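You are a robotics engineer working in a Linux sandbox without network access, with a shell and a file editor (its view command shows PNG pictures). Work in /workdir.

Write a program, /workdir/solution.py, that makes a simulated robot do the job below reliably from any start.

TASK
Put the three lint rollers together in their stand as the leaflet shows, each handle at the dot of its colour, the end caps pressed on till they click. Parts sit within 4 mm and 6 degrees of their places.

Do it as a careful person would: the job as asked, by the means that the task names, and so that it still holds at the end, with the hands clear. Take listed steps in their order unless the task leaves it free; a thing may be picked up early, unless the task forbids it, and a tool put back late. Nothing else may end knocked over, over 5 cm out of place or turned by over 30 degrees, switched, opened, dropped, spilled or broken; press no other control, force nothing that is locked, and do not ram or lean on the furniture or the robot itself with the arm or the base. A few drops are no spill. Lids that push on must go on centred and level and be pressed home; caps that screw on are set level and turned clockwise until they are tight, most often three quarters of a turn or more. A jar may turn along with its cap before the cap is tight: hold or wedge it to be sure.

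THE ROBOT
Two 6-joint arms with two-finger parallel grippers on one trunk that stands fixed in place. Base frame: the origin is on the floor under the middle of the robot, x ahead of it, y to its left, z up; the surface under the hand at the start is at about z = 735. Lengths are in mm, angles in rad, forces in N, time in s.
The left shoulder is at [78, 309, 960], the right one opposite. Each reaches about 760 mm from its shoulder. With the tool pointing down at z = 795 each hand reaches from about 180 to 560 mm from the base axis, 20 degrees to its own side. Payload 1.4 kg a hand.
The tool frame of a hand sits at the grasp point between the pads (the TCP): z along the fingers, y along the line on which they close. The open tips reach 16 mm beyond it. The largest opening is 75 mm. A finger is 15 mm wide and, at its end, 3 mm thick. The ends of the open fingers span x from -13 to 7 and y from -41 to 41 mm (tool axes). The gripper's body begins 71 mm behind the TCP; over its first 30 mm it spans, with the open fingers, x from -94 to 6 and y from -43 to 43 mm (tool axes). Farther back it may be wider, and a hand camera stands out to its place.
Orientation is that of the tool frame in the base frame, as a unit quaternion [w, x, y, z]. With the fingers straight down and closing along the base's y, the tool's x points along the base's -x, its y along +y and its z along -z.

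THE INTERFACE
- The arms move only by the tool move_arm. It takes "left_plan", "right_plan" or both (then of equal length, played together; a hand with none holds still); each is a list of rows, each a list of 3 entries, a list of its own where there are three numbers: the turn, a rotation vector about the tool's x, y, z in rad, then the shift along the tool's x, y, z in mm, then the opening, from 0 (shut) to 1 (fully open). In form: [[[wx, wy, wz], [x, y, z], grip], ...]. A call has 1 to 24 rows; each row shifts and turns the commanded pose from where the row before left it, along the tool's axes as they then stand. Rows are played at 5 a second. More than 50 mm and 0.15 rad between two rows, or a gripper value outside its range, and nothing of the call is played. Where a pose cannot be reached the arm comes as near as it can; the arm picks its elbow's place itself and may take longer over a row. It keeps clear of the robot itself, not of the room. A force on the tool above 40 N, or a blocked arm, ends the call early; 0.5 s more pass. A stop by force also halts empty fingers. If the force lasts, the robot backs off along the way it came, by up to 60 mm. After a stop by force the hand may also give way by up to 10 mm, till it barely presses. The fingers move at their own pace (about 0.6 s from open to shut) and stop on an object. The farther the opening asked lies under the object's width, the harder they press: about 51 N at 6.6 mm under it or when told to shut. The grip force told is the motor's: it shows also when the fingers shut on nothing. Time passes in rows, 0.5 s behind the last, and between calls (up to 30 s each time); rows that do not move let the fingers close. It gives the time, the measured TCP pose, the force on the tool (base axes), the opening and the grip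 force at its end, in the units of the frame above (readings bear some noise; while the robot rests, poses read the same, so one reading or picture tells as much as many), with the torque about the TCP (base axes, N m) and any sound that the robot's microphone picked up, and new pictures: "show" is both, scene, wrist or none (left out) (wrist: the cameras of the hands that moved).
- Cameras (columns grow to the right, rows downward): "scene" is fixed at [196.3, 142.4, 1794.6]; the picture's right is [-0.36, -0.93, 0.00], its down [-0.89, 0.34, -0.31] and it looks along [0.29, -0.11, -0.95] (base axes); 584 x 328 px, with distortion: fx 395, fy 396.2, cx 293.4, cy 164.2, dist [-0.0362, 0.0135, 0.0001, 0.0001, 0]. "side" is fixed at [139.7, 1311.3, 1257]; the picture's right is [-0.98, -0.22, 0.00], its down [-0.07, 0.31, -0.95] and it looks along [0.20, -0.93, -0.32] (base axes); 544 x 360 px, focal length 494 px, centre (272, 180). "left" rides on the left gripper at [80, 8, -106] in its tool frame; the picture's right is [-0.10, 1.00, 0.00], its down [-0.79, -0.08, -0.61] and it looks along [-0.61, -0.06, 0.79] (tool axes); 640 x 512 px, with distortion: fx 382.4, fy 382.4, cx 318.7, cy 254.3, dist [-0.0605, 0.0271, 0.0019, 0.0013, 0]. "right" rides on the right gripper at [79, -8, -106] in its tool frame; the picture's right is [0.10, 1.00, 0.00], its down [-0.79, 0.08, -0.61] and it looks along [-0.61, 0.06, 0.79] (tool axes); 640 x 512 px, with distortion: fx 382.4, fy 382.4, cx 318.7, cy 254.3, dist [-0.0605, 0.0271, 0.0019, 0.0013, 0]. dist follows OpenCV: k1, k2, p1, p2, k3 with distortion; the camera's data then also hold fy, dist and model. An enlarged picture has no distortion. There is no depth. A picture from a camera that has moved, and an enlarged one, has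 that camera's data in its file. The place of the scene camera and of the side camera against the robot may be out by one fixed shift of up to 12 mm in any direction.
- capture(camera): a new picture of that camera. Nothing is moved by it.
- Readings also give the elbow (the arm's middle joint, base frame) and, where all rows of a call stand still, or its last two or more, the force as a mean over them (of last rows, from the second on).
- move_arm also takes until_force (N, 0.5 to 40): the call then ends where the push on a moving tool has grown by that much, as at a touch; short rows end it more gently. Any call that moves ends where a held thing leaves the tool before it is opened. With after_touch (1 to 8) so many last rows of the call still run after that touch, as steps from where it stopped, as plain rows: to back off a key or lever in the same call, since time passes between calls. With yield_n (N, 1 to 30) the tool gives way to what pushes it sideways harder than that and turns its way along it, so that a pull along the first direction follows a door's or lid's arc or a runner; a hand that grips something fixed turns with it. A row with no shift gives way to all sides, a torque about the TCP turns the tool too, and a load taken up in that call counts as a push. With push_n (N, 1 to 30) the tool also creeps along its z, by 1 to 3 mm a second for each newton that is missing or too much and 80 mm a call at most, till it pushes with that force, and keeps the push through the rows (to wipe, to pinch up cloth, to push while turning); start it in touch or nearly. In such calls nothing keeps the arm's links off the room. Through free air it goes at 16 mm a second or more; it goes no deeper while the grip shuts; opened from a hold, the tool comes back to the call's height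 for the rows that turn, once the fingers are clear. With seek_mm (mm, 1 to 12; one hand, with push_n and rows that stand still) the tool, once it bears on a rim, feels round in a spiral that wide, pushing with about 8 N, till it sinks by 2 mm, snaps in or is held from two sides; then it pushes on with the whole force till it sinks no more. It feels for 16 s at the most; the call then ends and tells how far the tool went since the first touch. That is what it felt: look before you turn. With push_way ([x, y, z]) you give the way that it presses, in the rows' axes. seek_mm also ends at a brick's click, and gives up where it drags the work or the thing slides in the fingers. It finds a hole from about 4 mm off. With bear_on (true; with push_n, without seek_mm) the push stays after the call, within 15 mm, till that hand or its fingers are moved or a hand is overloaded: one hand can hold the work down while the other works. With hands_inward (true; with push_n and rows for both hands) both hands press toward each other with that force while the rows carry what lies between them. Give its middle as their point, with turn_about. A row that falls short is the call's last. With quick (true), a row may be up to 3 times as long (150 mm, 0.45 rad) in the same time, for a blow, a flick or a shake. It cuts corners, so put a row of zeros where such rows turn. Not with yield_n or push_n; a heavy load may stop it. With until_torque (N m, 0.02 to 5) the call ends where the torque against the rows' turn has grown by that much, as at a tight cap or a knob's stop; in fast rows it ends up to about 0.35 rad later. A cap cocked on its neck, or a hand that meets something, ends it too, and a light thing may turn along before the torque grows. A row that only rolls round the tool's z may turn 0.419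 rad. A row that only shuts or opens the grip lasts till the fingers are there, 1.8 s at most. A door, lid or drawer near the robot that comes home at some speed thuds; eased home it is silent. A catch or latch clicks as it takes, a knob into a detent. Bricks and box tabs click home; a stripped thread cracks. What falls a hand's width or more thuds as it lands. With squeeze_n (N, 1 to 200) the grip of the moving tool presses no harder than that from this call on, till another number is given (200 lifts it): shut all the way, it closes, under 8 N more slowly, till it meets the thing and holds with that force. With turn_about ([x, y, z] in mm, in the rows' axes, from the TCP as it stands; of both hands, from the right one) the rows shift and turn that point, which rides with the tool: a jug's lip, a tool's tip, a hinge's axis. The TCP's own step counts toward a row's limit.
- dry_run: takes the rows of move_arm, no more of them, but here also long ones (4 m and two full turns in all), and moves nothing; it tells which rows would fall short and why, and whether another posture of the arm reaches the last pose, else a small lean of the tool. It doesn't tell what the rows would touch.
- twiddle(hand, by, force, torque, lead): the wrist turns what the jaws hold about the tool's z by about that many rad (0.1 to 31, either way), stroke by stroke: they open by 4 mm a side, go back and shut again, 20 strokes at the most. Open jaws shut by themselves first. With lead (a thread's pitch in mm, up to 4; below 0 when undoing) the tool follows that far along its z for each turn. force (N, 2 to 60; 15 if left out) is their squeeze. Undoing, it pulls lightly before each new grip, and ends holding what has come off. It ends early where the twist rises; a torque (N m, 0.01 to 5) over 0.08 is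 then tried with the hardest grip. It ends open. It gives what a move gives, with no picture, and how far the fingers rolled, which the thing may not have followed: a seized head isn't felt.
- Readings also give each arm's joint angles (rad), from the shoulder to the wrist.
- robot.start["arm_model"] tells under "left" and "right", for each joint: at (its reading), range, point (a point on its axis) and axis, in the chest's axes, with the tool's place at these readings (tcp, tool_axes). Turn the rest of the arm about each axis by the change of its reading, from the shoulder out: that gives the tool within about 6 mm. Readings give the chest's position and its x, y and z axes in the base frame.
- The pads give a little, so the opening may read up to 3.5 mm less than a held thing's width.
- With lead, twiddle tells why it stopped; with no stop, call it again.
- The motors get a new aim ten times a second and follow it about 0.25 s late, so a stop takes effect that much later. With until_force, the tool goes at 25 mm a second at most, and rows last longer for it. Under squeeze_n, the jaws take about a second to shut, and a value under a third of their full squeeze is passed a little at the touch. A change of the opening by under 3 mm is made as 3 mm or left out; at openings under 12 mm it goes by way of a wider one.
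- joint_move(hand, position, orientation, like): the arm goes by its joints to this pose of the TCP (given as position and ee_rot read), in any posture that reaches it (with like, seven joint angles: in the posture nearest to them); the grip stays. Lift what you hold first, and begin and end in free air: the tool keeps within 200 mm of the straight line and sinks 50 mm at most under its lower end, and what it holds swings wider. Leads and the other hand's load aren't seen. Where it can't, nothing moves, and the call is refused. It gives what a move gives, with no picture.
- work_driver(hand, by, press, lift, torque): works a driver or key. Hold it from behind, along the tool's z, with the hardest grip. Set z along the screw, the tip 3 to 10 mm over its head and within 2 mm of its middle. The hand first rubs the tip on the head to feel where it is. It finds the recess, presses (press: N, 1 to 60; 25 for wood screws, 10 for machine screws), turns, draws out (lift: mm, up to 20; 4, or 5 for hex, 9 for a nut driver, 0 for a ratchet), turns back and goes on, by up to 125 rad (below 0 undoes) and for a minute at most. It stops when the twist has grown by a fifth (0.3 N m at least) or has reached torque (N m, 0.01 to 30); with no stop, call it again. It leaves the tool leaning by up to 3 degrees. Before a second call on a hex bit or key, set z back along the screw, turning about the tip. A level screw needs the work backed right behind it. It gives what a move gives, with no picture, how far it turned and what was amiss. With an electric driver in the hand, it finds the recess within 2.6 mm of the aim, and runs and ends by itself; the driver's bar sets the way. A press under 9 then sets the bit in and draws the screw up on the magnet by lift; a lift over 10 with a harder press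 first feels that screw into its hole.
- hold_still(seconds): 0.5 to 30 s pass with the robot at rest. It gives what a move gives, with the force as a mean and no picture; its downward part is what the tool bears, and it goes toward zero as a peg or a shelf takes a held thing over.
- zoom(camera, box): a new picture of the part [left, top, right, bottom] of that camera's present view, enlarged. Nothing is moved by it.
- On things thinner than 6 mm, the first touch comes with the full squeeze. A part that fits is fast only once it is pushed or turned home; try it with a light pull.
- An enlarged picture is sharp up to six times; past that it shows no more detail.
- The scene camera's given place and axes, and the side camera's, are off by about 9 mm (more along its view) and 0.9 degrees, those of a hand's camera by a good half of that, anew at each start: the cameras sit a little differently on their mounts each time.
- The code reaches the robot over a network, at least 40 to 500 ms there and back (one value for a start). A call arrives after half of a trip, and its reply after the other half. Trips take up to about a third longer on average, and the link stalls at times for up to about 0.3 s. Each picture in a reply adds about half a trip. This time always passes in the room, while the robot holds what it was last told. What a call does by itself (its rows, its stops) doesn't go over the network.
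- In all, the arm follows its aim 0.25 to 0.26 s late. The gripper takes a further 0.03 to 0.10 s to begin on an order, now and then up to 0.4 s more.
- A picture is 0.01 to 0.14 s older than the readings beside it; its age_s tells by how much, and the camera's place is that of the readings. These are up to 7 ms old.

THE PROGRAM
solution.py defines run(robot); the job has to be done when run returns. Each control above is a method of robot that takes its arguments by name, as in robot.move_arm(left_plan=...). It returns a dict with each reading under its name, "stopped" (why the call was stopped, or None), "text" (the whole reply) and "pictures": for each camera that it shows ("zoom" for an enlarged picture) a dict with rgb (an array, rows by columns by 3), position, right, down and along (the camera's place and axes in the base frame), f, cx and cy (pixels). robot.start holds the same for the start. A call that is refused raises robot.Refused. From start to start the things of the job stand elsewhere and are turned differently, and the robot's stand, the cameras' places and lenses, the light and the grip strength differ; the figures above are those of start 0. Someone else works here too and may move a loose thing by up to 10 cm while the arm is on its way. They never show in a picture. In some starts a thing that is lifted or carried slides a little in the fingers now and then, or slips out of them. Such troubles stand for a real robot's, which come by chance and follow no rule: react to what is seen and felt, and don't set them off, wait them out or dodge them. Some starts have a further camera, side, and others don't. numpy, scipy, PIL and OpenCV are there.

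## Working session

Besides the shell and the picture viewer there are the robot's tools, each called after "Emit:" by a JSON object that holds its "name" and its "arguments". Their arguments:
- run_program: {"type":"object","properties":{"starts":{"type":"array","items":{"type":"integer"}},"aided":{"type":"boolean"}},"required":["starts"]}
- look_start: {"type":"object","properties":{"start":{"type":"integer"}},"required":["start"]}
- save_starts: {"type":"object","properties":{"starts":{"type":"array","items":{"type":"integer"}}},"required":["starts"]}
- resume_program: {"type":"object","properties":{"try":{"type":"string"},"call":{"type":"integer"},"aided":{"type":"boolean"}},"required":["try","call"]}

Start 0 reads:
time: 0.0
left_position: [275.9, 442.2, 1011.1]
left_ee_rot: [-0.002, -0.004, 1.0, 0.005]
left_wrist_force: [-0.6, -0.8, 0.2]
left_wrist_torque: [0.02, 0.01, -0.01]
left_opening: 75.0
left_grip_force: 0.1
left_joint angles: [-0.496, 0.096, 0.0, 1.602, 1.442, 1.583, -0.489]
left_elbow: [99.8, 321.0, 1222.8]
right_position: [338.9, -204.2, 969.2]
right_ee_rot: [0.005, 0.0, 1.0, 0.007]
right_wrist_force: [0.2, -0.6, 0.4]
right_wrist_torque: [-0.03, 0.05, -0.02]
right_opening: 75.0
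right_grip_force: 0.1
right_joint angles: [0.284, 0.234, 0.0, 1.604, 1.29, 1.56, 0.283]
right_elbow: [138.0, -277.1, 1216.9]
chest position: [0.1, 0.0, 960.3]
chest axes: [[1.0, 0.0, 0.0], [0.0, 1.0, 0.0], [0.0, 0.0, 1.0]]
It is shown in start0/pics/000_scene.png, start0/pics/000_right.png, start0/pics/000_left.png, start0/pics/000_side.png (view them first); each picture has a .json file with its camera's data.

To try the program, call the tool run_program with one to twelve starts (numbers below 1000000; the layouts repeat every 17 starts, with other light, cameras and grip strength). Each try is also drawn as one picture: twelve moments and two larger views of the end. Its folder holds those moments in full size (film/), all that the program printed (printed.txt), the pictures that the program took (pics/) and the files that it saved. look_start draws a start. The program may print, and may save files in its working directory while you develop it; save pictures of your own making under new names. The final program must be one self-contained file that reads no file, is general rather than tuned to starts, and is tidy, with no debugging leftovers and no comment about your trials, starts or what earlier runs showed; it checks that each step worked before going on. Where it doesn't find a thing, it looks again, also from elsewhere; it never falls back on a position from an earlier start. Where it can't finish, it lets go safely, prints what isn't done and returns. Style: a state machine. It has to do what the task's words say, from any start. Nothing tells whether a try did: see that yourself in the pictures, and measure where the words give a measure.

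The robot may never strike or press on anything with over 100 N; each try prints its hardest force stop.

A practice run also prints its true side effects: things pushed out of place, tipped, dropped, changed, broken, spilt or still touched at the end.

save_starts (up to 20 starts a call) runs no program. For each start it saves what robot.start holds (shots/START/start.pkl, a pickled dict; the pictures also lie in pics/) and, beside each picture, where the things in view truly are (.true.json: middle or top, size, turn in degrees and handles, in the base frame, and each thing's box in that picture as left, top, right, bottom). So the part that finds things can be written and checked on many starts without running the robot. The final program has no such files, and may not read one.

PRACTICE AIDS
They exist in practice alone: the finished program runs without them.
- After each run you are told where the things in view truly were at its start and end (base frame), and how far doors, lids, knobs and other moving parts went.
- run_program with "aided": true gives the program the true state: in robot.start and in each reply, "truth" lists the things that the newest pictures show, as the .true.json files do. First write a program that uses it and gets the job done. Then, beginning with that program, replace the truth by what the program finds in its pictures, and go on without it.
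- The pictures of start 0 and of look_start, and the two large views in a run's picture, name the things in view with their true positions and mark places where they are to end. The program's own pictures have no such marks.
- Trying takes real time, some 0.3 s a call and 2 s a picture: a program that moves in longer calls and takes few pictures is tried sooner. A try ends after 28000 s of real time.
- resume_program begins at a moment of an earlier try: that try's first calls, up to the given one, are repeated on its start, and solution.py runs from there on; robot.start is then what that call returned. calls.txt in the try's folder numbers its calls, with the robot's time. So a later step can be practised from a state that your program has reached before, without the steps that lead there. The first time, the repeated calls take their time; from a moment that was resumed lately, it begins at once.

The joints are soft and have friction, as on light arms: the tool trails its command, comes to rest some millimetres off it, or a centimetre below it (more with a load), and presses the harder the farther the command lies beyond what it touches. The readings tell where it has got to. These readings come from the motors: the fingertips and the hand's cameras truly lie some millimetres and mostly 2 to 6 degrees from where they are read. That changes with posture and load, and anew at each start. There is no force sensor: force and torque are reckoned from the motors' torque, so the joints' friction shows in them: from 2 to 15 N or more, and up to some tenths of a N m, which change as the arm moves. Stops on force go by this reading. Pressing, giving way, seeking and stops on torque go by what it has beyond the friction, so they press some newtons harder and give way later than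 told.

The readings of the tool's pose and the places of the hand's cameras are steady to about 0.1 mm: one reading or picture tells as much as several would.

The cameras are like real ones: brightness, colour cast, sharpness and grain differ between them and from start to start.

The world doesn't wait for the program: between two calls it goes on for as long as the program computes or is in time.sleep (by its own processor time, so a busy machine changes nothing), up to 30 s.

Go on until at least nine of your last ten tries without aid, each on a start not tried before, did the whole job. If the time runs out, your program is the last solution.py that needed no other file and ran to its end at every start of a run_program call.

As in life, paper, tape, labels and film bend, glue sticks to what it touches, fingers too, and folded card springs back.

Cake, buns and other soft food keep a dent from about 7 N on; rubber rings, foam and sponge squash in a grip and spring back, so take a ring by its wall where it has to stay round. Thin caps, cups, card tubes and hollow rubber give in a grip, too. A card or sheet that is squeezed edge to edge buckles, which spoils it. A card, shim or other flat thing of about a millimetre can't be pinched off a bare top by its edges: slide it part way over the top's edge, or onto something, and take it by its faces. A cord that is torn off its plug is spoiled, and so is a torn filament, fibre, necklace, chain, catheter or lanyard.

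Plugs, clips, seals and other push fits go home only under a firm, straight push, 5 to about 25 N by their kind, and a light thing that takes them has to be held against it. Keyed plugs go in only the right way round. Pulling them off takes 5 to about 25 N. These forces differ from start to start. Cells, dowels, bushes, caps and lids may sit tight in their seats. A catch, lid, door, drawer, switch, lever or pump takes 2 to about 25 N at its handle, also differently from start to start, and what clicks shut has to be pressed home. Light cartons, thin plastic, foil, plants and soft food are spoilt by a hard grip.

```bash
cd /workdir; ls -laR . | head -60; cat start0/pics/*.json; nproc; free -g; python3 -V
```

```text
.:
total 16
drwxr-xr-x  4 agent agent 4096 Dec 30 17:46 .
drwxr-xr-x 22 root  root  4096 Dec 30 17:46 ..
drwxr-xr-x  2 agent agent 4096 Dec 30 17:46 pics
drwxr-xr-x  3 agent agent 4096 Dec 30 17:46 start0

./pics:
total 8
drwxr-xr-x 2 agent agent 4096 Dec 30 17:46 .
drwxr-xr-x 4 agent agent 4096 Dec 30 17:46 ..

./start0:
total 12
drwxr-xr-x 3 agent agent 4096 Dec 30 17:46 .
drwxr-xr-x 4 agent agent 4096 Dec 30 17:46 ..
drwxr-xr-x 2 agent agent 4096 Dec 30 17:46 pics

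./start0/pics:
total 1460
drwxr-xr-x 2 agent agent   4096 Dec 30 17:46 .
drwxr-xr-x 3 agent agent   4096 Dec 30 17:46 ..
-rw-r--r-- 1 agent agent    274 Jan  1  1970 000_left.json
-rw-r--r-- 1 agent agent 398362 Jan  1  1970 000_left.png
-rw-r--r-- 1 agent agent    275 Jan  1  1970 000_right.json
-rw-r--r-- 1 agent agent 456616 Jan  1  1970 000_right.png
-rw-r--r-- 1 agent agent    275 Jan  1  1970 000_scene.json
-rw-r--r-- 1 agent agent 304087 Jan  1  1970 000_scene.png
-rw-r--r-- 1 agent agent    196 Jan  1  1970 000_side.json
-rw-r--r-- 1 agent agent 301085 Jan  1  1970 000_side.png
{"position": [196.5, 448.7, 1117.1], "right": [0.0912, 0.9958, 0.011], "down": [0.7894, -0.0789, 0.6088], "along": [0.6071, -0.0469, -0.7933], "f": 382.4, "cx": 318.7, "cy": 254.3, "fy": 382.4, "dist": [-0.0605, 0.0271, 0.0019, 0.0013, 0], "model": "radial", "age_s": 0.026}{"position": [257.9, -213.0, 1073.9], "right": [-0.0977, 0.9951, 0.0127], "down": [0.7803, 0.0687, 0.6216], "along": [0.6177, 0.0706, -0.7832], "f": 382.4, "cx": 318.7, "cy": 254.3, "fy": 382.4, "dist": [-0.0605, 0.0271, 0.0019, 0.0013, 0], "model": "radial", "age_s": 0.032}{"position": [196.3, 142.4, 1794.6], "right": [-0.3585, -0.9335, 0.0], "down": [-0.8861, 0.3402, -0.3149], "along": [0.2939, -0.1129, -0.9491], "f": 395.0, "cx": 293.4, "cy": 164.2, "fy": 396.2, "dist": [-0.0362, 0.0135, 0.0001, 0.0001, 0], "model": "radial", "age_s": 0.107}{"position": [139.7, 1311.3, 1257.0], "right": [-0.9764, -0.2161, 0.0], "down": [-0.0688, 0.3107, -0.948], "along": [0.2049, -0.9256, -0.3182], "f": 494.5, "cx": 272.0, "cy": 180.0, "age_s": 0.06}2
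               total        used        free      shared  buff/cache   available
Mem:               3           0           3           0           0           3
Swap:              0           0           0
Python 3.13.15
```

View /workdir/start0/pics/000_scene.png

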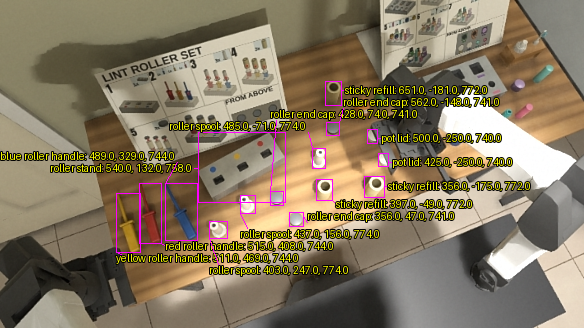

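View /workdir/start0/pics/000_right.png

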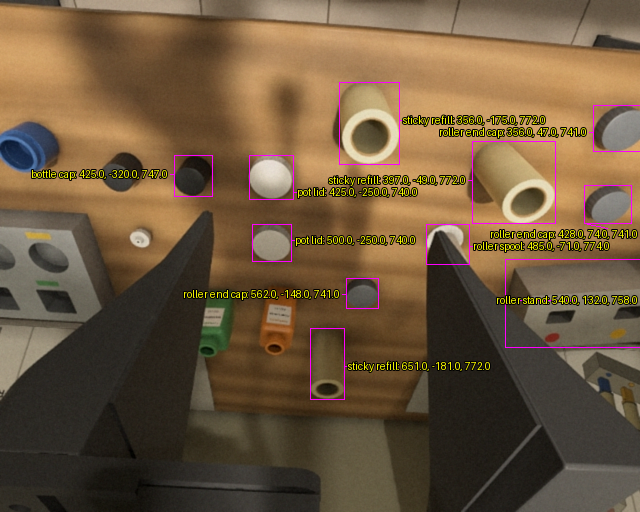

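View /workdir/start0/pics/000_left.png

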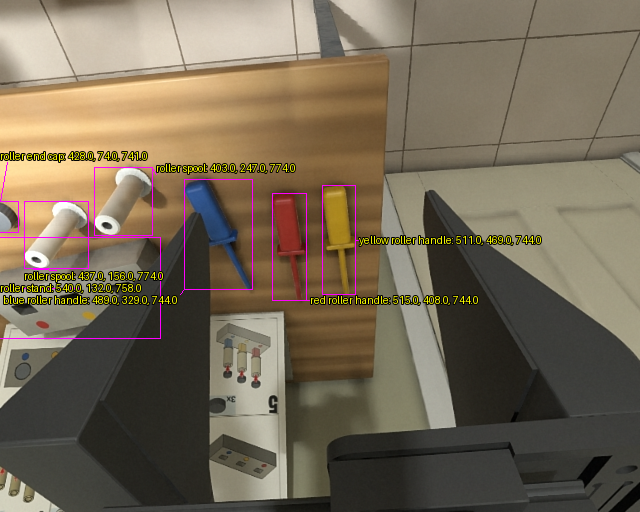

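View /workdir/start0/pics/000_side.png

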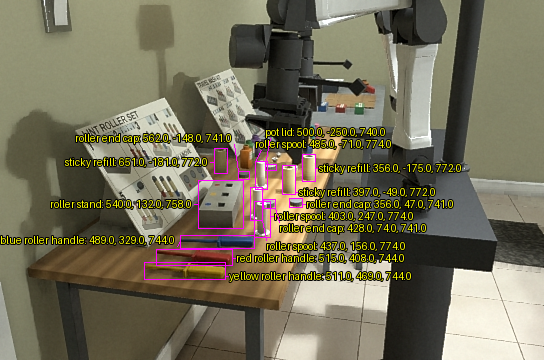

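Emit:
{"name": "save_starts", "arguments": {"starts": [0,1,2,3,4,5,6,7,8,9,10,11,12,13,14,15,16]}}

```text
shots/0: start.pkl, pics/000_scene.true.json, pics/000_right.true.json, pics/000_left.true.json, pics/000_side.true.json
shots/1: start.pkl, pics/000_scene.true.json, pics/000_right.true.json, pics/000_left.true.json, pics/000_side.true.json
shots/2: start.pkl, pics/000_scene.true.json, pics/000_right.true.json, pics/000_left.true.json, pics/000_side.true.json
shots/3: start.pkl, pics/000_scene.true.json, pics/000_right.true.json, pics/000_left.true.json, pics/000_side.true.json
shots/4: start.pkl, pics/000_scene.true.json, pics/000_right.true.json, pics/000_left.true.json, pics/000_side.true.json
shots/5: start.pkl, pics/000_scene.true.json, pics/000_right.true.json, pics/000_left.true.json, pics/000_side.true.json
shots/6: start.pkl, pics/000_scene.true.json, pics/000_right.true.json, pics/000_left.true.json, pics/000_side.true.json
shots/7: start.pkl, pics/000_scene.true.json, pics/000_right.true.json, pics/000_left.true.json, pics/000_side.true.json
shots/8: start.pkl, pics/000_scene.true.json, pics/000_right.true.json, pics/000_left.true.json, pics/000_side.true.json
shots/9: start.pkl, pics/000_scene.true.json, pics/000_right.true.json, pics/000_left.true.json, pics/000_side.true.json
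shots/10: start.pkl, pics/000_scene.true.json, pics/000_right.true.json, pics/000_left.true.json, pics/000_side.true.json
shots/11: start.pkl, pics/000_scene.true.json, pics/000_right.true.json, pics/000_left.true.json, pics/000_side.true.json
shots/12: start.pkl, pics/000_scene.true.json, pics/000_right.true.json, pics/000_left.true.json, pics/000_side.true.json
shots/13: start.pkl, pics/000_scene.true.json, pics/000_right.true.json, pics/000_left.true.json, pics/000_side.true.json
shots/14: start.pkl, pics/000_scene.true.json, pics/000_right.true.json, pics/000_left.true.json, pics/000_side.true.json
shots/15: start.pkl, pics/000_scene.true.json, pics/000_right.true.json, pics/000_left.true.json, pics/000_side.true.json
shots/16: start.pkl, pics/000_scene.true.json, pics/000_right.true.json, pics/000_left.true.json, pics/000_side.true.json
```

```bash
cd /workdir; cat > solution.py <<'EOF'
import numpy as np
from PIL import Image
def run(robot):
    print({k:(v if k not in('pictures',) else list(v)) for k,v in robot.start.items()})
    print([a for a in dir(robot) if not a.startswith('_')])
    for i,b in enumerate([[80,20,300,190],[90,50,200,150],[180,30,290,130],[100,100,210,190],[190,80,300,170],[190,110,300,210],[100,170,210,260],[200,180,310,250],[290,130,400,220]]):
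        r=robot.zoom(camera='scene',box=b)
        print(r['text'])
        print({k:(v if k!='rgb' else v.shape) for k,v in r['pictures']['zoom'].items()})
EOF
```

```text
(no output)
```

Emit:
{"name": "run_program", "arguments": {"starts": [0], "aided": true}}

```text
start 0: the program ran to its end; ended at 1 s after 9 calls; force stops 0; side effects: none; picture: runs/002_start0/film.png
truly, at the start (base frame, mm): roller stand middle [540.0, 132.0, 758.0], turned 100.0 degrees; red roller handle middle [515.0, 408.0, 744.0], turned -90.0 degrees; roller spool middle [437.0, 156.0, 774.0], turned 160.0 degrees; sticky refill middle [397.0, -49.0, 772.0], turned -113.0 degrees; yellow roller handle middle [511.0, 469.0, 744.0], turned -86.0 degrees; roller spool middle [403.0, 247.0, 774.0], turned 26.0 degrees; sticky refill middle [356.0, -175.0, 772.0], turned -139.0 degrees; blue roller handle middle [489.0, 329.0, 744.0], turned -80.0 degrees; roller spool middle [485.0, -71.0, 774.0], turned 125.0 degrees; sticky refill middle [651.0, -181.0, 772.0], turned 52.0 degrees; roller end cap middle [428.0, 74.0, 741.0], turned -88.0 degrees; roller end cap middle [356.0, 47.0, 741.0], turned 1.0 degrees; roller end cap middle [562.0, -148.0, 741.0], turned 170.0 degrees; pot lid middle [425.0, -250.0, 740.0], turned -90.0 degrees; bottle cap middle [425.0, -320.0, 747.0], turned -90.0 degrees; pot lid middle [500.0, -250.0, 740.0], turned -90.0 degrees
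truly, at the end (base frame, mm): roller stand middle [540.0, 132.0, 758.0], turned 100.0 degrees; red roller handle middle [515.0, 408.0, 744.0], turned -90.0 degrees; roller spool middle [437.0, 156.0, 774.0], turned 160.0 degrees; sticky refill middle [397.0, -49.0, 772.0], turned -113.0 degrees; yellow roller handle middle [511.0, 469.0, 744.0], turned -86.0 degrees; roller spool middle [403.0, 247.0, 774.0], turned 26.0 degrees; sticky refill middle [356.0, -175.0, 772.0], turned -139.0 degrees; blue roller handle middle [489.0, 329.0, 744.0], turned -80.0 degrees; roller spool middle [485.0, -71.0, 774.0], turned 125.0 degrees; sticky refill middle [651.0, -181.0, 772.0], turned 52.0 degrees; roller end cap middle [428.0, 74.0, 741.0], turned -88.0 degrees; roller end cap middle [356.0, 47.0, 741.0], turned 1.0 degrees; roller end cap middle [562.0, -148.0, 741.0], turned 170.0 degrees; pot lid middle [425.0, -250.0, 740.0], turned -90.0 degrees; bottle cap middle [425.0, -320.0, 747.0], turned -90.0 degrees; pot lid middle [500.0, -250.0, 740.0], turned -90.0 degrees
'f': 752.7, 'cx': 491.6, 'cy': 277.7, 'age_s': 0.111, 'rgb': (327, 584, 3)}
3.24 times; it has an f, cx and cy of its own
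{'position': array([ 196.3,  142.4, 1794.6]), 'right': array([-0.3585, -0.9335,  0.    ]), 'down': array([-0.8861,  0.3402, -0.3149]), 'along': array([ 0.2939, -0.1129, -0.9491]), 'f': 1280.1, 'cx': 777.1, 'cy': 373.1, 'age_s': 0.088, 'rgb': (327, 584, 3)}
3.25 times; it has an f, cx and cy of its own
{'position': array([ 196.3,  142.4, 1794.6]), 'right': array([-0.3585, -0.9335,  0.    ]), 'down': array([-0.8861,  0.3402, -0.3149]), 'along': array([ 0.2939, -0.1129, -0.9491]), 'f': 1284.4, 'cx': 483.0, 'cy': 438.1, 'age_s': 0.065, 'rgb': (327, 584, 3)}
3.62 times; it has an f, cx and cy of its own
{'position': array([ 196.3,  142.4, 1794.6]), 'right': array([-0.3585, -0.9335,  0.    ]), 'down': array([-0.8861,  0.3402, -0.3149]), 'along': array([ 0.2939, -0.1129, -0.9491]), 'f': 1429.0, 'cx': 796.0, 'cy': 233.5, 'age_s': 0.119, 'rgb': (327, 584, 3)}
3.63 times; it has an f, cx and cy of its own
{'position': array([ 196.3,  142.4, 1794.6]), 'right': array([-0.3585, -0.9335,  0.    ]), 'down': array([-0.8861,  0.3402, -0.3149]), 'along': array([ 0.2939, -0.1129, -0.9491]), 'f': 1435.5, 'cx': 468.5, 'cy': 306.2, 'age_s': 0.096, 'rgb': (327, 584, 3)}
3.27 times; it has an f, cx and cy of its own
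{'position': array([ 196.3,  142.4, 1794.6]), 'right': array([-0.3585, -0.9335,  0.    ]), 'down': array([-0.8861,  0.3402, -0.3149]), 'along': array([ 0.2939, -0.1129, -0.9491]), 'f': 1292.9, 'cx': 450.8, 'cy': 177.3, 'age_s': 0.073, 'rgb': (327, 584, 3)}
3.61 times; it has an f, cx and cy of its own
{'position': array([ 196.3,  142.4, 1794.6]), 'right': array([-0.3585, -0.9335,  0.    ]), 'down': array([-0.8861,  0.3402, -0.3149]), 'along': array([ 0.2939, -0.1129, -0.9491]), 'f': 1426.3, 'cx': 795.4, 'cy': -21.0, 'age_s': 0.107, 'rgb': (327, 584, 3)}
4.67 times; it has an f, cx and cy of its own
{'position': array([ 196.3,  142.4, 1794.6]), 'right': array([-0.3585, -0.9335,  0.    ]), 'down': array([-0.8861,  0.3402, -0.3149]), 'along': array([ 0.2939, -0.1129, -0.9491]), 'f': 1843.9, 'cx': 472.0, 'cy': -73.5, 'age_s': 0.104, 'rgb': (327, 584, 3)}
3.64 times; it has an f, cx and cy of its own
{'position': array([ 196.3,  142.4, 1794.6]), 'right': array([-0.3585, -0.9335,  0.    ]), 'down': array([-0.8861,  0.3402, -0.3149]), 'along': array([ 0.2939, -0.1129, -0.9491]), 'f': 1436.8, 'cx': 103.5, 'cy': 124.2, 'age_s': 0.091, 'rgb': (327, 584, 3)}
```

```bash
cd /workdir; ls -R runs | head -50; head -c 6000 runs/002_start0/printed.txt; cat shots/0/pics/000_scene.true.json
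```

```text
runs:
002_start0

runs/002_start0:
calls.txt
film
film.png
pics
printed.txt
solution.py

runs/002_start0/film:
00_0s.png
01_0s.png
02_0s.png
03_0s.png
04_0s.png
05_0s.png
06_1s.png
07_1s.png
08_1s.png
09_1s.png
10_1s.png
11_1s.png

runs/002_start0/pics:
000_left.json
000_left.png
000_right.json
000_right.png
000_scene.json
000_scene.png
000_side.json
000_side.png
001_zoom.json
001_zoom.png
002_zoom.json
002_zoom.png
003_zoom.json
003_zoom.png
004_zoom.json
004_zoom.png
005_zoom.json
005_zoom.png
006_zoom.json
006_zoom.png
007_zoom.json
007_zoom.png
008_zoom.json
008_zoom.png
{'stopped': None, 'text': 'time: 0.0\nleft_position: [275.9, 442.2, 1011.1]\nleft_ee_rot: [-0.002, -0.004, 1.0, 0.005]\nleft_wrist_force: [-0.6, -0.8, 0.2]\nleft_wrist_torque: [0.02, 0.01, -0.01]\nleft_opening: 75.0\nleft_grip_force: 0.1\nleft_joint angles: [-0.496, 0.096, 0.0, 1.602, 1.442, 1.583, -0.489]\nleft_elbow: [99.8, 321.0, 1222.8]\nright_position: [338.9, -204.2, 969.2]\nright_ee_rot: [0.005, 0.0, 1.0, 0.007]\nright_wrist_force: [0.2, -0.6, 0.4]\nright_wrist_torque: [-0.03, 0.05, -0.02]\nright_opening: 75.0\nright_grip_force: 0.1\nright_joint angles: [0.284, 0.234, 0.0, 1.604, 1.29, 1.56, 0.283]\nright_elbow: [138.0, -277.1, 1216.9]\nchest position: [0.1, 0.0, 960.3]\nchest axes: [[1.0, 0.0, 0.0], [0.0, 1.0, 0.0], [0.0, 0.0, 1.0]]', 'time': 0.0, 'left_position': [275.9, 442.2, 1011.1], 'left_ee_rot': [-0.002, -0.004, 1.0, 0.005], 'left_wrist_force': [-0.6, -0.8, 0.2], 'left_wrist_torque': [0.02, 0.01, -0.01], 'left_opening': 75.0, 'left_grip_force': 0.1, 'left_joint angles': [-0.496, 0.096, 0.0, 1.602, 1.442, 1.583, -0.489], 'left_elbow': [99.8, 321.0, 1222.8], 'right_position': [338.9, -204.2, 969.2], 'right_ee_rot': [0.005, 0.0, 1.0, 0.007], 'right_wrist_force': [0.2, -0.6, 0.4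], 'right_wrist_torque': [-0.03, 0.05, -0.02], 'right_opening': 75.0, 'right_grip_force': 0.1, 'right_joint angles': [0.284, 0.234, 0.0, 1.604, 1.29, 1.56, 0.283], 'right_elbow': [138.0, -277.1, 1216.9], 'chest position': [0.1, 0.0, 960.3], 'chest axes': [[1.0, 0.0, 0.0], [0.0, 1.0, 0.0], [0.0, 0.0, 1.0]], 'truth': [{'name': 'roller stand', 'centre': [540.0, 132.0, 758.0], 'size': [220.0, 84.0, 46.0], 'yaw': 100.0, 'tilt': 0, 'foot_top_z': [735.0, 781.0]}, {'name': 'red roller handle', 'centre': [515.0, 408.0, 744.0], 'size': [36.0, 18.0, 170.0], 'yaw': -90.0, 'tilt': 90, 'foot_top_z': [735.0, 753.0]}, {'name': 'roller spool', 'centre': [437.0, 156.0, 774.0], 'size': [38.0, 38.0, 79.0], 'yaw': 160.0, 'tilt': 0, 'foot_top_z': [735.0, 814.0]}, {'name': 'sticky refill', 'centre': [397.0, -49.0, 772.0], 'size': [38.0, 38.0, 75.0], 'yaw': -113.0, 'tilt': 0, 'foot_top_z': [735.0, 810.0]}, {'name': 'yellow roller handle', 'centre': [511.0, 469.0, 744.0], 'size': [36.0, 18.0, 170.0], 'yaw': -86.0, 'tilt': 90, 'foot_top_z': [735.0, 753.0]}, {'name': 'roller spool', 'centre': [403.0, 247.0, 774.0], 'size': [38.0, 38.0, 79.0], 'yaw': 26.0, 'tilt': 0, 'foot_top_z': [735.0, 814.0]}, {'name': 'sticky refill', 'centre': [356.0, -175.0, 772.0], 'size': [38.0, 38.0, 75.0], 'yaw': -139.0, 'tilt': 0, 'foot_top_z': [735.0, 810.0]}, {'name': 'blue roller handle', 'centre': [489.0, 329.0, 744.0], 'size': [36.0, 18.0, 170.0], 'yaw': -80.0, 'tilt': 90, 'foot_top_z': [735.0, 753.0]}, {'name': 'roller spool', 'centre': [485.0, -71.0, 774.0], 'size': [38.0, 38.0, 79.0], 'yaw': 125.0, 'tilt': 0, 'foot_top_z': [735.0, 814.0]}, {'name': 'sticky refill', 'centre': [651.0, -181.0, 772.0], 'size': [38.0, 38.0, 75.0], 'yaw': 52.0, 'tilt': 0, 'foot_top_z': [735.0, 810.0]}, {'name': 'roller end cap', 'centre':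 [428.0, 74.0, 741.0], 'size': [36.0, 36.0, 13.0], 'yaw': -88.0, 'tilt': 0, 'foot_top_z': [735.0, 748.0]}, {'name': 'roller end cap', 'centre': [356.0, 47.0, 741.0], 'size': [36.0, 36.0, 13.0], 'yaw': 1.0, 'tilt': 0, 'foot_top_z': [735.0, 748.0]}, {'name': 'roller end cap', 'centre': [562.0, -148.0, 741.0], 'size': [36.0, 36.0, 13.0], 'yaw': 170.0, 'tilt': 0, 'foot_top_z': [735.0, 748.0]}, {'name': 'pot lid', 'centre': [425.0, -250.0, 740.0], 'size': [39.0, 39.0, 11.0], 'yaw': -90.0, 'tilt': 0, 'foot_top_z': [735.0, 746.0]}, {'name': 'bottle cap', 'centre': [425.0, -320.0, 747.0], 'size': [28.0, 28.0, 25.0], 'yaw': -90.0, 'tilt': 0, 'foot_top_z': [735.0, 760.0]}, {'name': 'pot lid', 'centre': [500.0, -250.0, 740.0], 'size': [39.0, 39.0, 11.0], 'yaw': -90.0, 'tilt': 0, 'foot_top_z': [735.0, 746.0]}], 'pictures': ['scene', 'right', 'left', 'side'], 'arm_model': {'left': {'at': [-0.4948, 0.09547, 0.0, 1.60186, 1.44147, 1.58214, -0.48799], 'range': [[-2.58309, 3.01942], [-1.53589, 2.05949], [0.0, 0.0], [0.03491, 3.05433], [-1.53589, 1.53589], [0.03491, 3.10669], [-2.05949, 2.05949]], 'point': [[60.0, 300.0, -40.9], [77.6, 309.5, 0.0], [77.6, 309.5, 0.0], [99.7, 321.4, 262.8], [320.3, 440.4, 291.4], [355.2, 459.3, 217.5], [320.4, 441.0, 182.1]], 'axis': [[0.0, 0.0, -1.0], [-0.4749, 0.88, 0.0], [0.0, 0.0, 0.0], [-0.4749, 0.88, 0.0], [-0.4749, 0.88, 0.0], [0.88, 0.4749, 0.0027], [0.003, -0.0113, 0.9999]], 'slides': [False, False, False, False, False, False, False], 'tcp': [276.0, 442.1, 51.2], 'tool_axes': [[-1.0, -0.007, 0.0029], [-0.0069, 0.9999, 0.0113], [-0.003, 0.0113, -0.9999]]}, 'right': {'at': [0.28379, 0.23387, 0.0, 1.60431, 1.2891, 1.56067, 0.28327], 'range': [[-2.58309, 3.01942], [-1.53589, 2.05949], [0.0, 0.0], [0.03491, 3.05433], [-1.53589, 1.53589], [0.03491, 3.10669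], [-2.05949, 2.05949]], 'point': [[60.0, -300.0, -40.9], [79.2, -294.4, 0.0], [79.2, -294.4, 0.0], [137.9, -277.2, 256.8], [380.0, -206.6, 249.9], [418.9, -195.3, 176.5], [381.4, -205.9, 140.6]], 'axis': [[0.0, 0.0, 1.0], [-0.28, 0.96, 0.0], [0.0, 0.0, 0.0], [-0.28, 0.96, 0.0], [-0.28, 0.96, 0.0], [-0.9599, -0.28, -0.0142], [0.0108, 0.0137, -0.9998]], 'slides': [False, False, False, False, False, False, False], 'tcp': [338.8, -204.1, 9.2], 'tool_axes': [[-0.9999, -0.0005, -0.0108], [-0.0007, 0.9999, 0.0137], [0.0108, 0.0137, -0.9998]]}}}
['Refused', 'start']
1.91 times; it has an f, cx and cy of its own
{'position': array([ 196.3,  142.4, 1794.6]), 'right': array([-0.3585, -0.9335,  0.    ]), 'down': array([-0.8861,  0.3402, -0.3149]), 'along': array([ 0.2939, -0.1129, -0.9491]), 'f': 752.7, 'cx': 491.6, 'cy': 277.7, 'age_s': 0.111, 'rgb': (327, 584, 3)}
3.24 times; it has an f, cx and cy of its own
{'position': array([ 196.3,  142.4, 1794.6]), 'right': array([-0.3585, -0.9335,  0.    ]), 'down': array([-0.8861,  0.3402, -0.3149]), 'along': array([ 0.2939, -0.1129, -0.9491]), 'f': 1280.1, 'cx': 777.1, 'cy': 373.1, 'age_s': 0.088, 'rgb': (327, 584, 3)}
3.25 times; {"time_s": 0.0, "things": [{"name": "roller stand", "centre": [540.0, 132.0, 758.0], "size": [220.0, 84.0, 46.0], "yaw": 100.0, "tilt": 0, "foot_top_z": [735.0, 781.0], "box": [198, 132, 285, 202]}, {"name": "red roller handle", "centre": [515.0, 408.0, 744.0], "size": [36.0, 18.0, 170.0], "yaw": -90.0, "tilt": 90, "foot_top_z": [735.0, 753.0], "box": [139, 183, 161, 243]}, {"name": "roller spool", "centre": [437.0, 156.0, 774.0], "size": [38.0, 38.0, 79.0], "yaw": 160.0, "tilt": 0, "foot_top_z": [735.0, 814.0], "box": [240, 195, 255, 213]}, {"name": "sticky refill", "centre": [397.0, -49.0, 772.0], "size": [38.0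, 38.0, 75.0], "yaw": -113.0, "tilt": 0, "foot_top_z": [735.0, 810.0], "box": [316, 179, 332, 200]}, {"name": "yellow roller handle", "centre": [511.0, 469.0, 744.0], "size": [36.0, 18.0, 170.0], "yaw": -86.0, "tilt": 90, "foot_top_z": [735.0, 753.0], "box": [116, 193, 140, 252]}, {"name": "roller spool", "centre": [403.0, 247.0, 774.0], "size": [38.0, 38.0, 79.0], "yaw": 26.0, "tilt": 0, "foot_top_z": [735.0, 814.0], "box": [209, 221, 227, 238]}, {"name": "sticky refill", "centre": [356.0, -175.0, 772.0], "size": [38.0, 38.0, 75.0], "yaw": -139.0, "tilt": 0, "foot_top_z": [735.0, 810.0], "box": [364, 176, 384, 197]}, {"name": "blue roller handle", "centre": [489.0, 329.0, 744.0], "size": [36.0, 18.0, 170.0], "yaw": -80.0, "tilt": 90, "foot_top_z": [735.0, 753.0], "box": [165, 183, 197, 240]}, {"name": "roller spool", "centre": [485.0, -71.0, 774.0], "size": [38.0, 38.0, 79.0], "yaw": 125.0, "tilt": 0, "foot_top_z": [735.0, 814.0], "box": [312, 148, 325, 168]}, {"name": "sticky refill", "centre": [651.0, -181.0, 772.0], "size": [38.0, 38.0, 75.0], "yaw": 52.0, "tilt": 0, "foot_top_z": [735.0, 810.0], "box": [325, 81, 341, 105]}, {"name": "roller end cap", "centre": [428.0, 74.0, 741.0], "size": [36.0, 36.0, 13.0], "yaw": -88.0, "tilt": 0, "foot_top_z": [735.0, 748.0], "box": [270, 191, 283, 205]}, {"name": "roller end cap", "centre": [356.0, 47.0, 741.0], "size": [36.0, 36.0, 13.0], "yaw": 1.0, "tilt": 0, "foot_top_z": [735.0, 748.0], "box": [289, 212, 303, 226]}, {"name": "roller end cap", "centre": [562.0, -148.0, 741.0], "size": [36.0, 36.0, 13.0], "yaw": 170.0, "tilt": 0, "foot_top_z": [735.0, 748.0], "box": [326, 122, 339, 135]}, {"name": "pot lid", "centre": [425.0, -250.0, 740.0], "size": [39.0, 39.0, 11.0], "yaw": -90.0, "tilt": 0, "foot_top_z": [735.0, 746.0], "box":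 [378, 153, 388, 166]}, {"name": "bottle cap", "centre": [425.0, -320.0, 747.0], "size": [28.0, 28.0, 25.0], "yaw": -90.0, "tilt": 0, "foot_top_z": [735.0, 760.0]}, {"name": "pot lid", "centre": [500.0, -250.0, 740.0], "size": [39.0, 39.0, 11.0], "yaw": -90.0, "tilt": 0, "foot_top_z": [735.0, 746.0], "box": [367, 129, 377, 143]}]}
```

View /workdir/runs/002_start0/film.png

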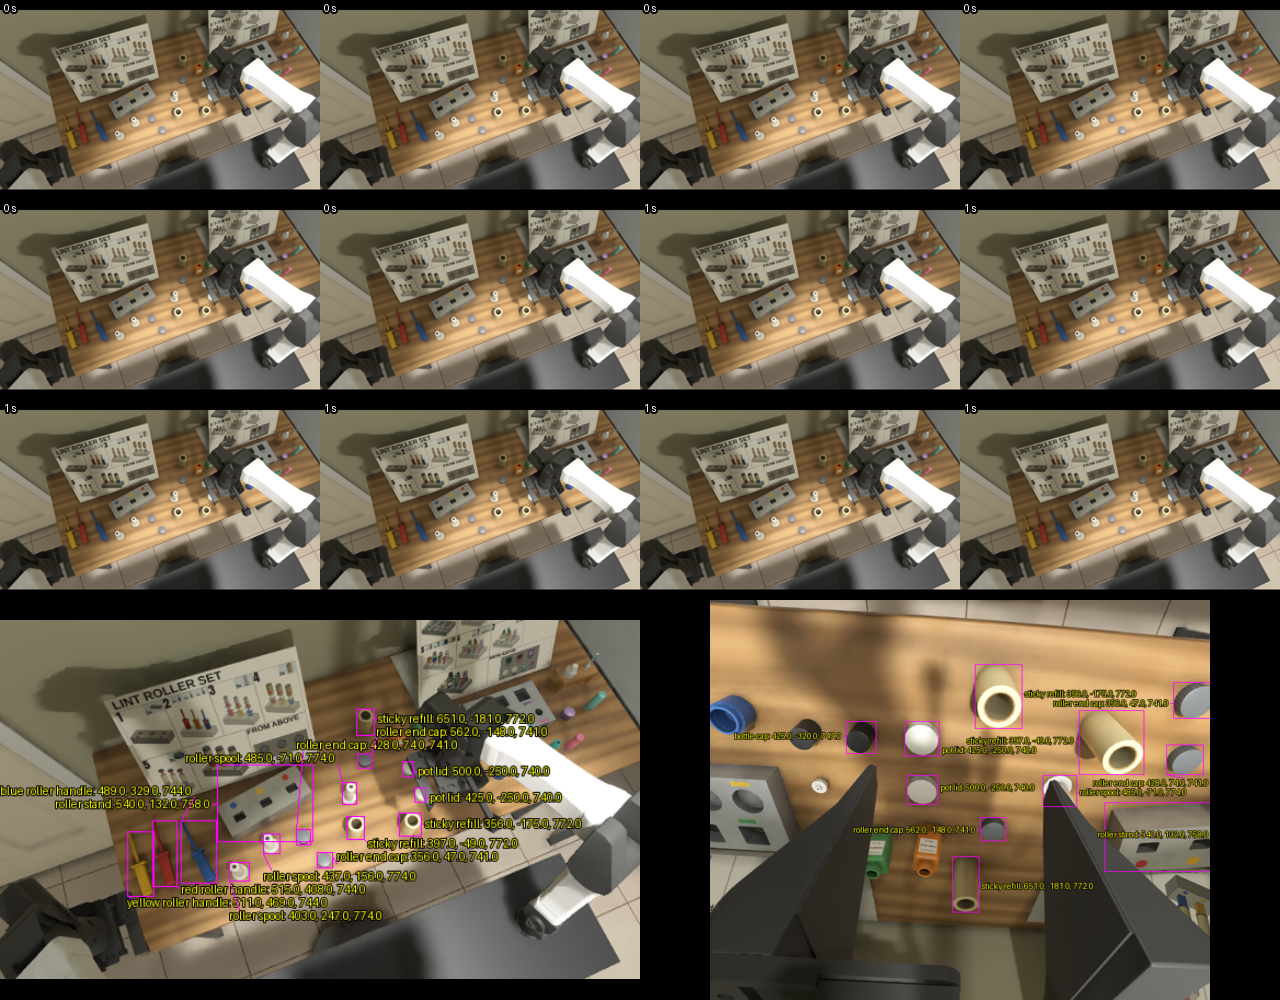

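```bash
cd /workdir; mkdir -p dev tmp; cat > dev/mont.py <<'EOF'
import sys
from PIL import Image, ImageDraw
def mont(files,out,cols=2,scale=1.0,label=True):
    ims=[Image.open(f).convert('RGB') for f in files]
    ims=[i.resize((int(i.width*scale),int(i.height*scale)),Image.LANCZOS) for i in ims]
    w=max(i.width for i in ims);h=max(i.height for i in ims)
    rows=(len(ims)+cols-1)//cols
    M=Image.new('RGB',(w*cols,h*rows))
    d=ImageDraw.Draw(M)
    for k,i in enumerate(ims):
        M.paste(i,((k%cols)*w,(k//cols)*h))
        if label: d.text(((k%cols)*w+3,(k//cols)*h+3),'/'.join(files[k].split('/')[-3:]).replace('/pics',''),fill=(255,255,0),stroke_width=1,stroke_fill=(0,0,0))
    M.save(out)
if __name__=='__main__':
    mont(sys.argv[4:],sys.argv[1],int(sys.argv[2]),float(sys.argv[3]))
EOF
python3 dev/mont.py tmp/m.png 2 1.3 runs/002_start0/pics/00[1-4]_zoom.png;python3 dev/mont.py tmp/m2.png 2 1.3 runs/002_start0/pics/00[5-9]_zoom.png
```

```text
(no output)
```

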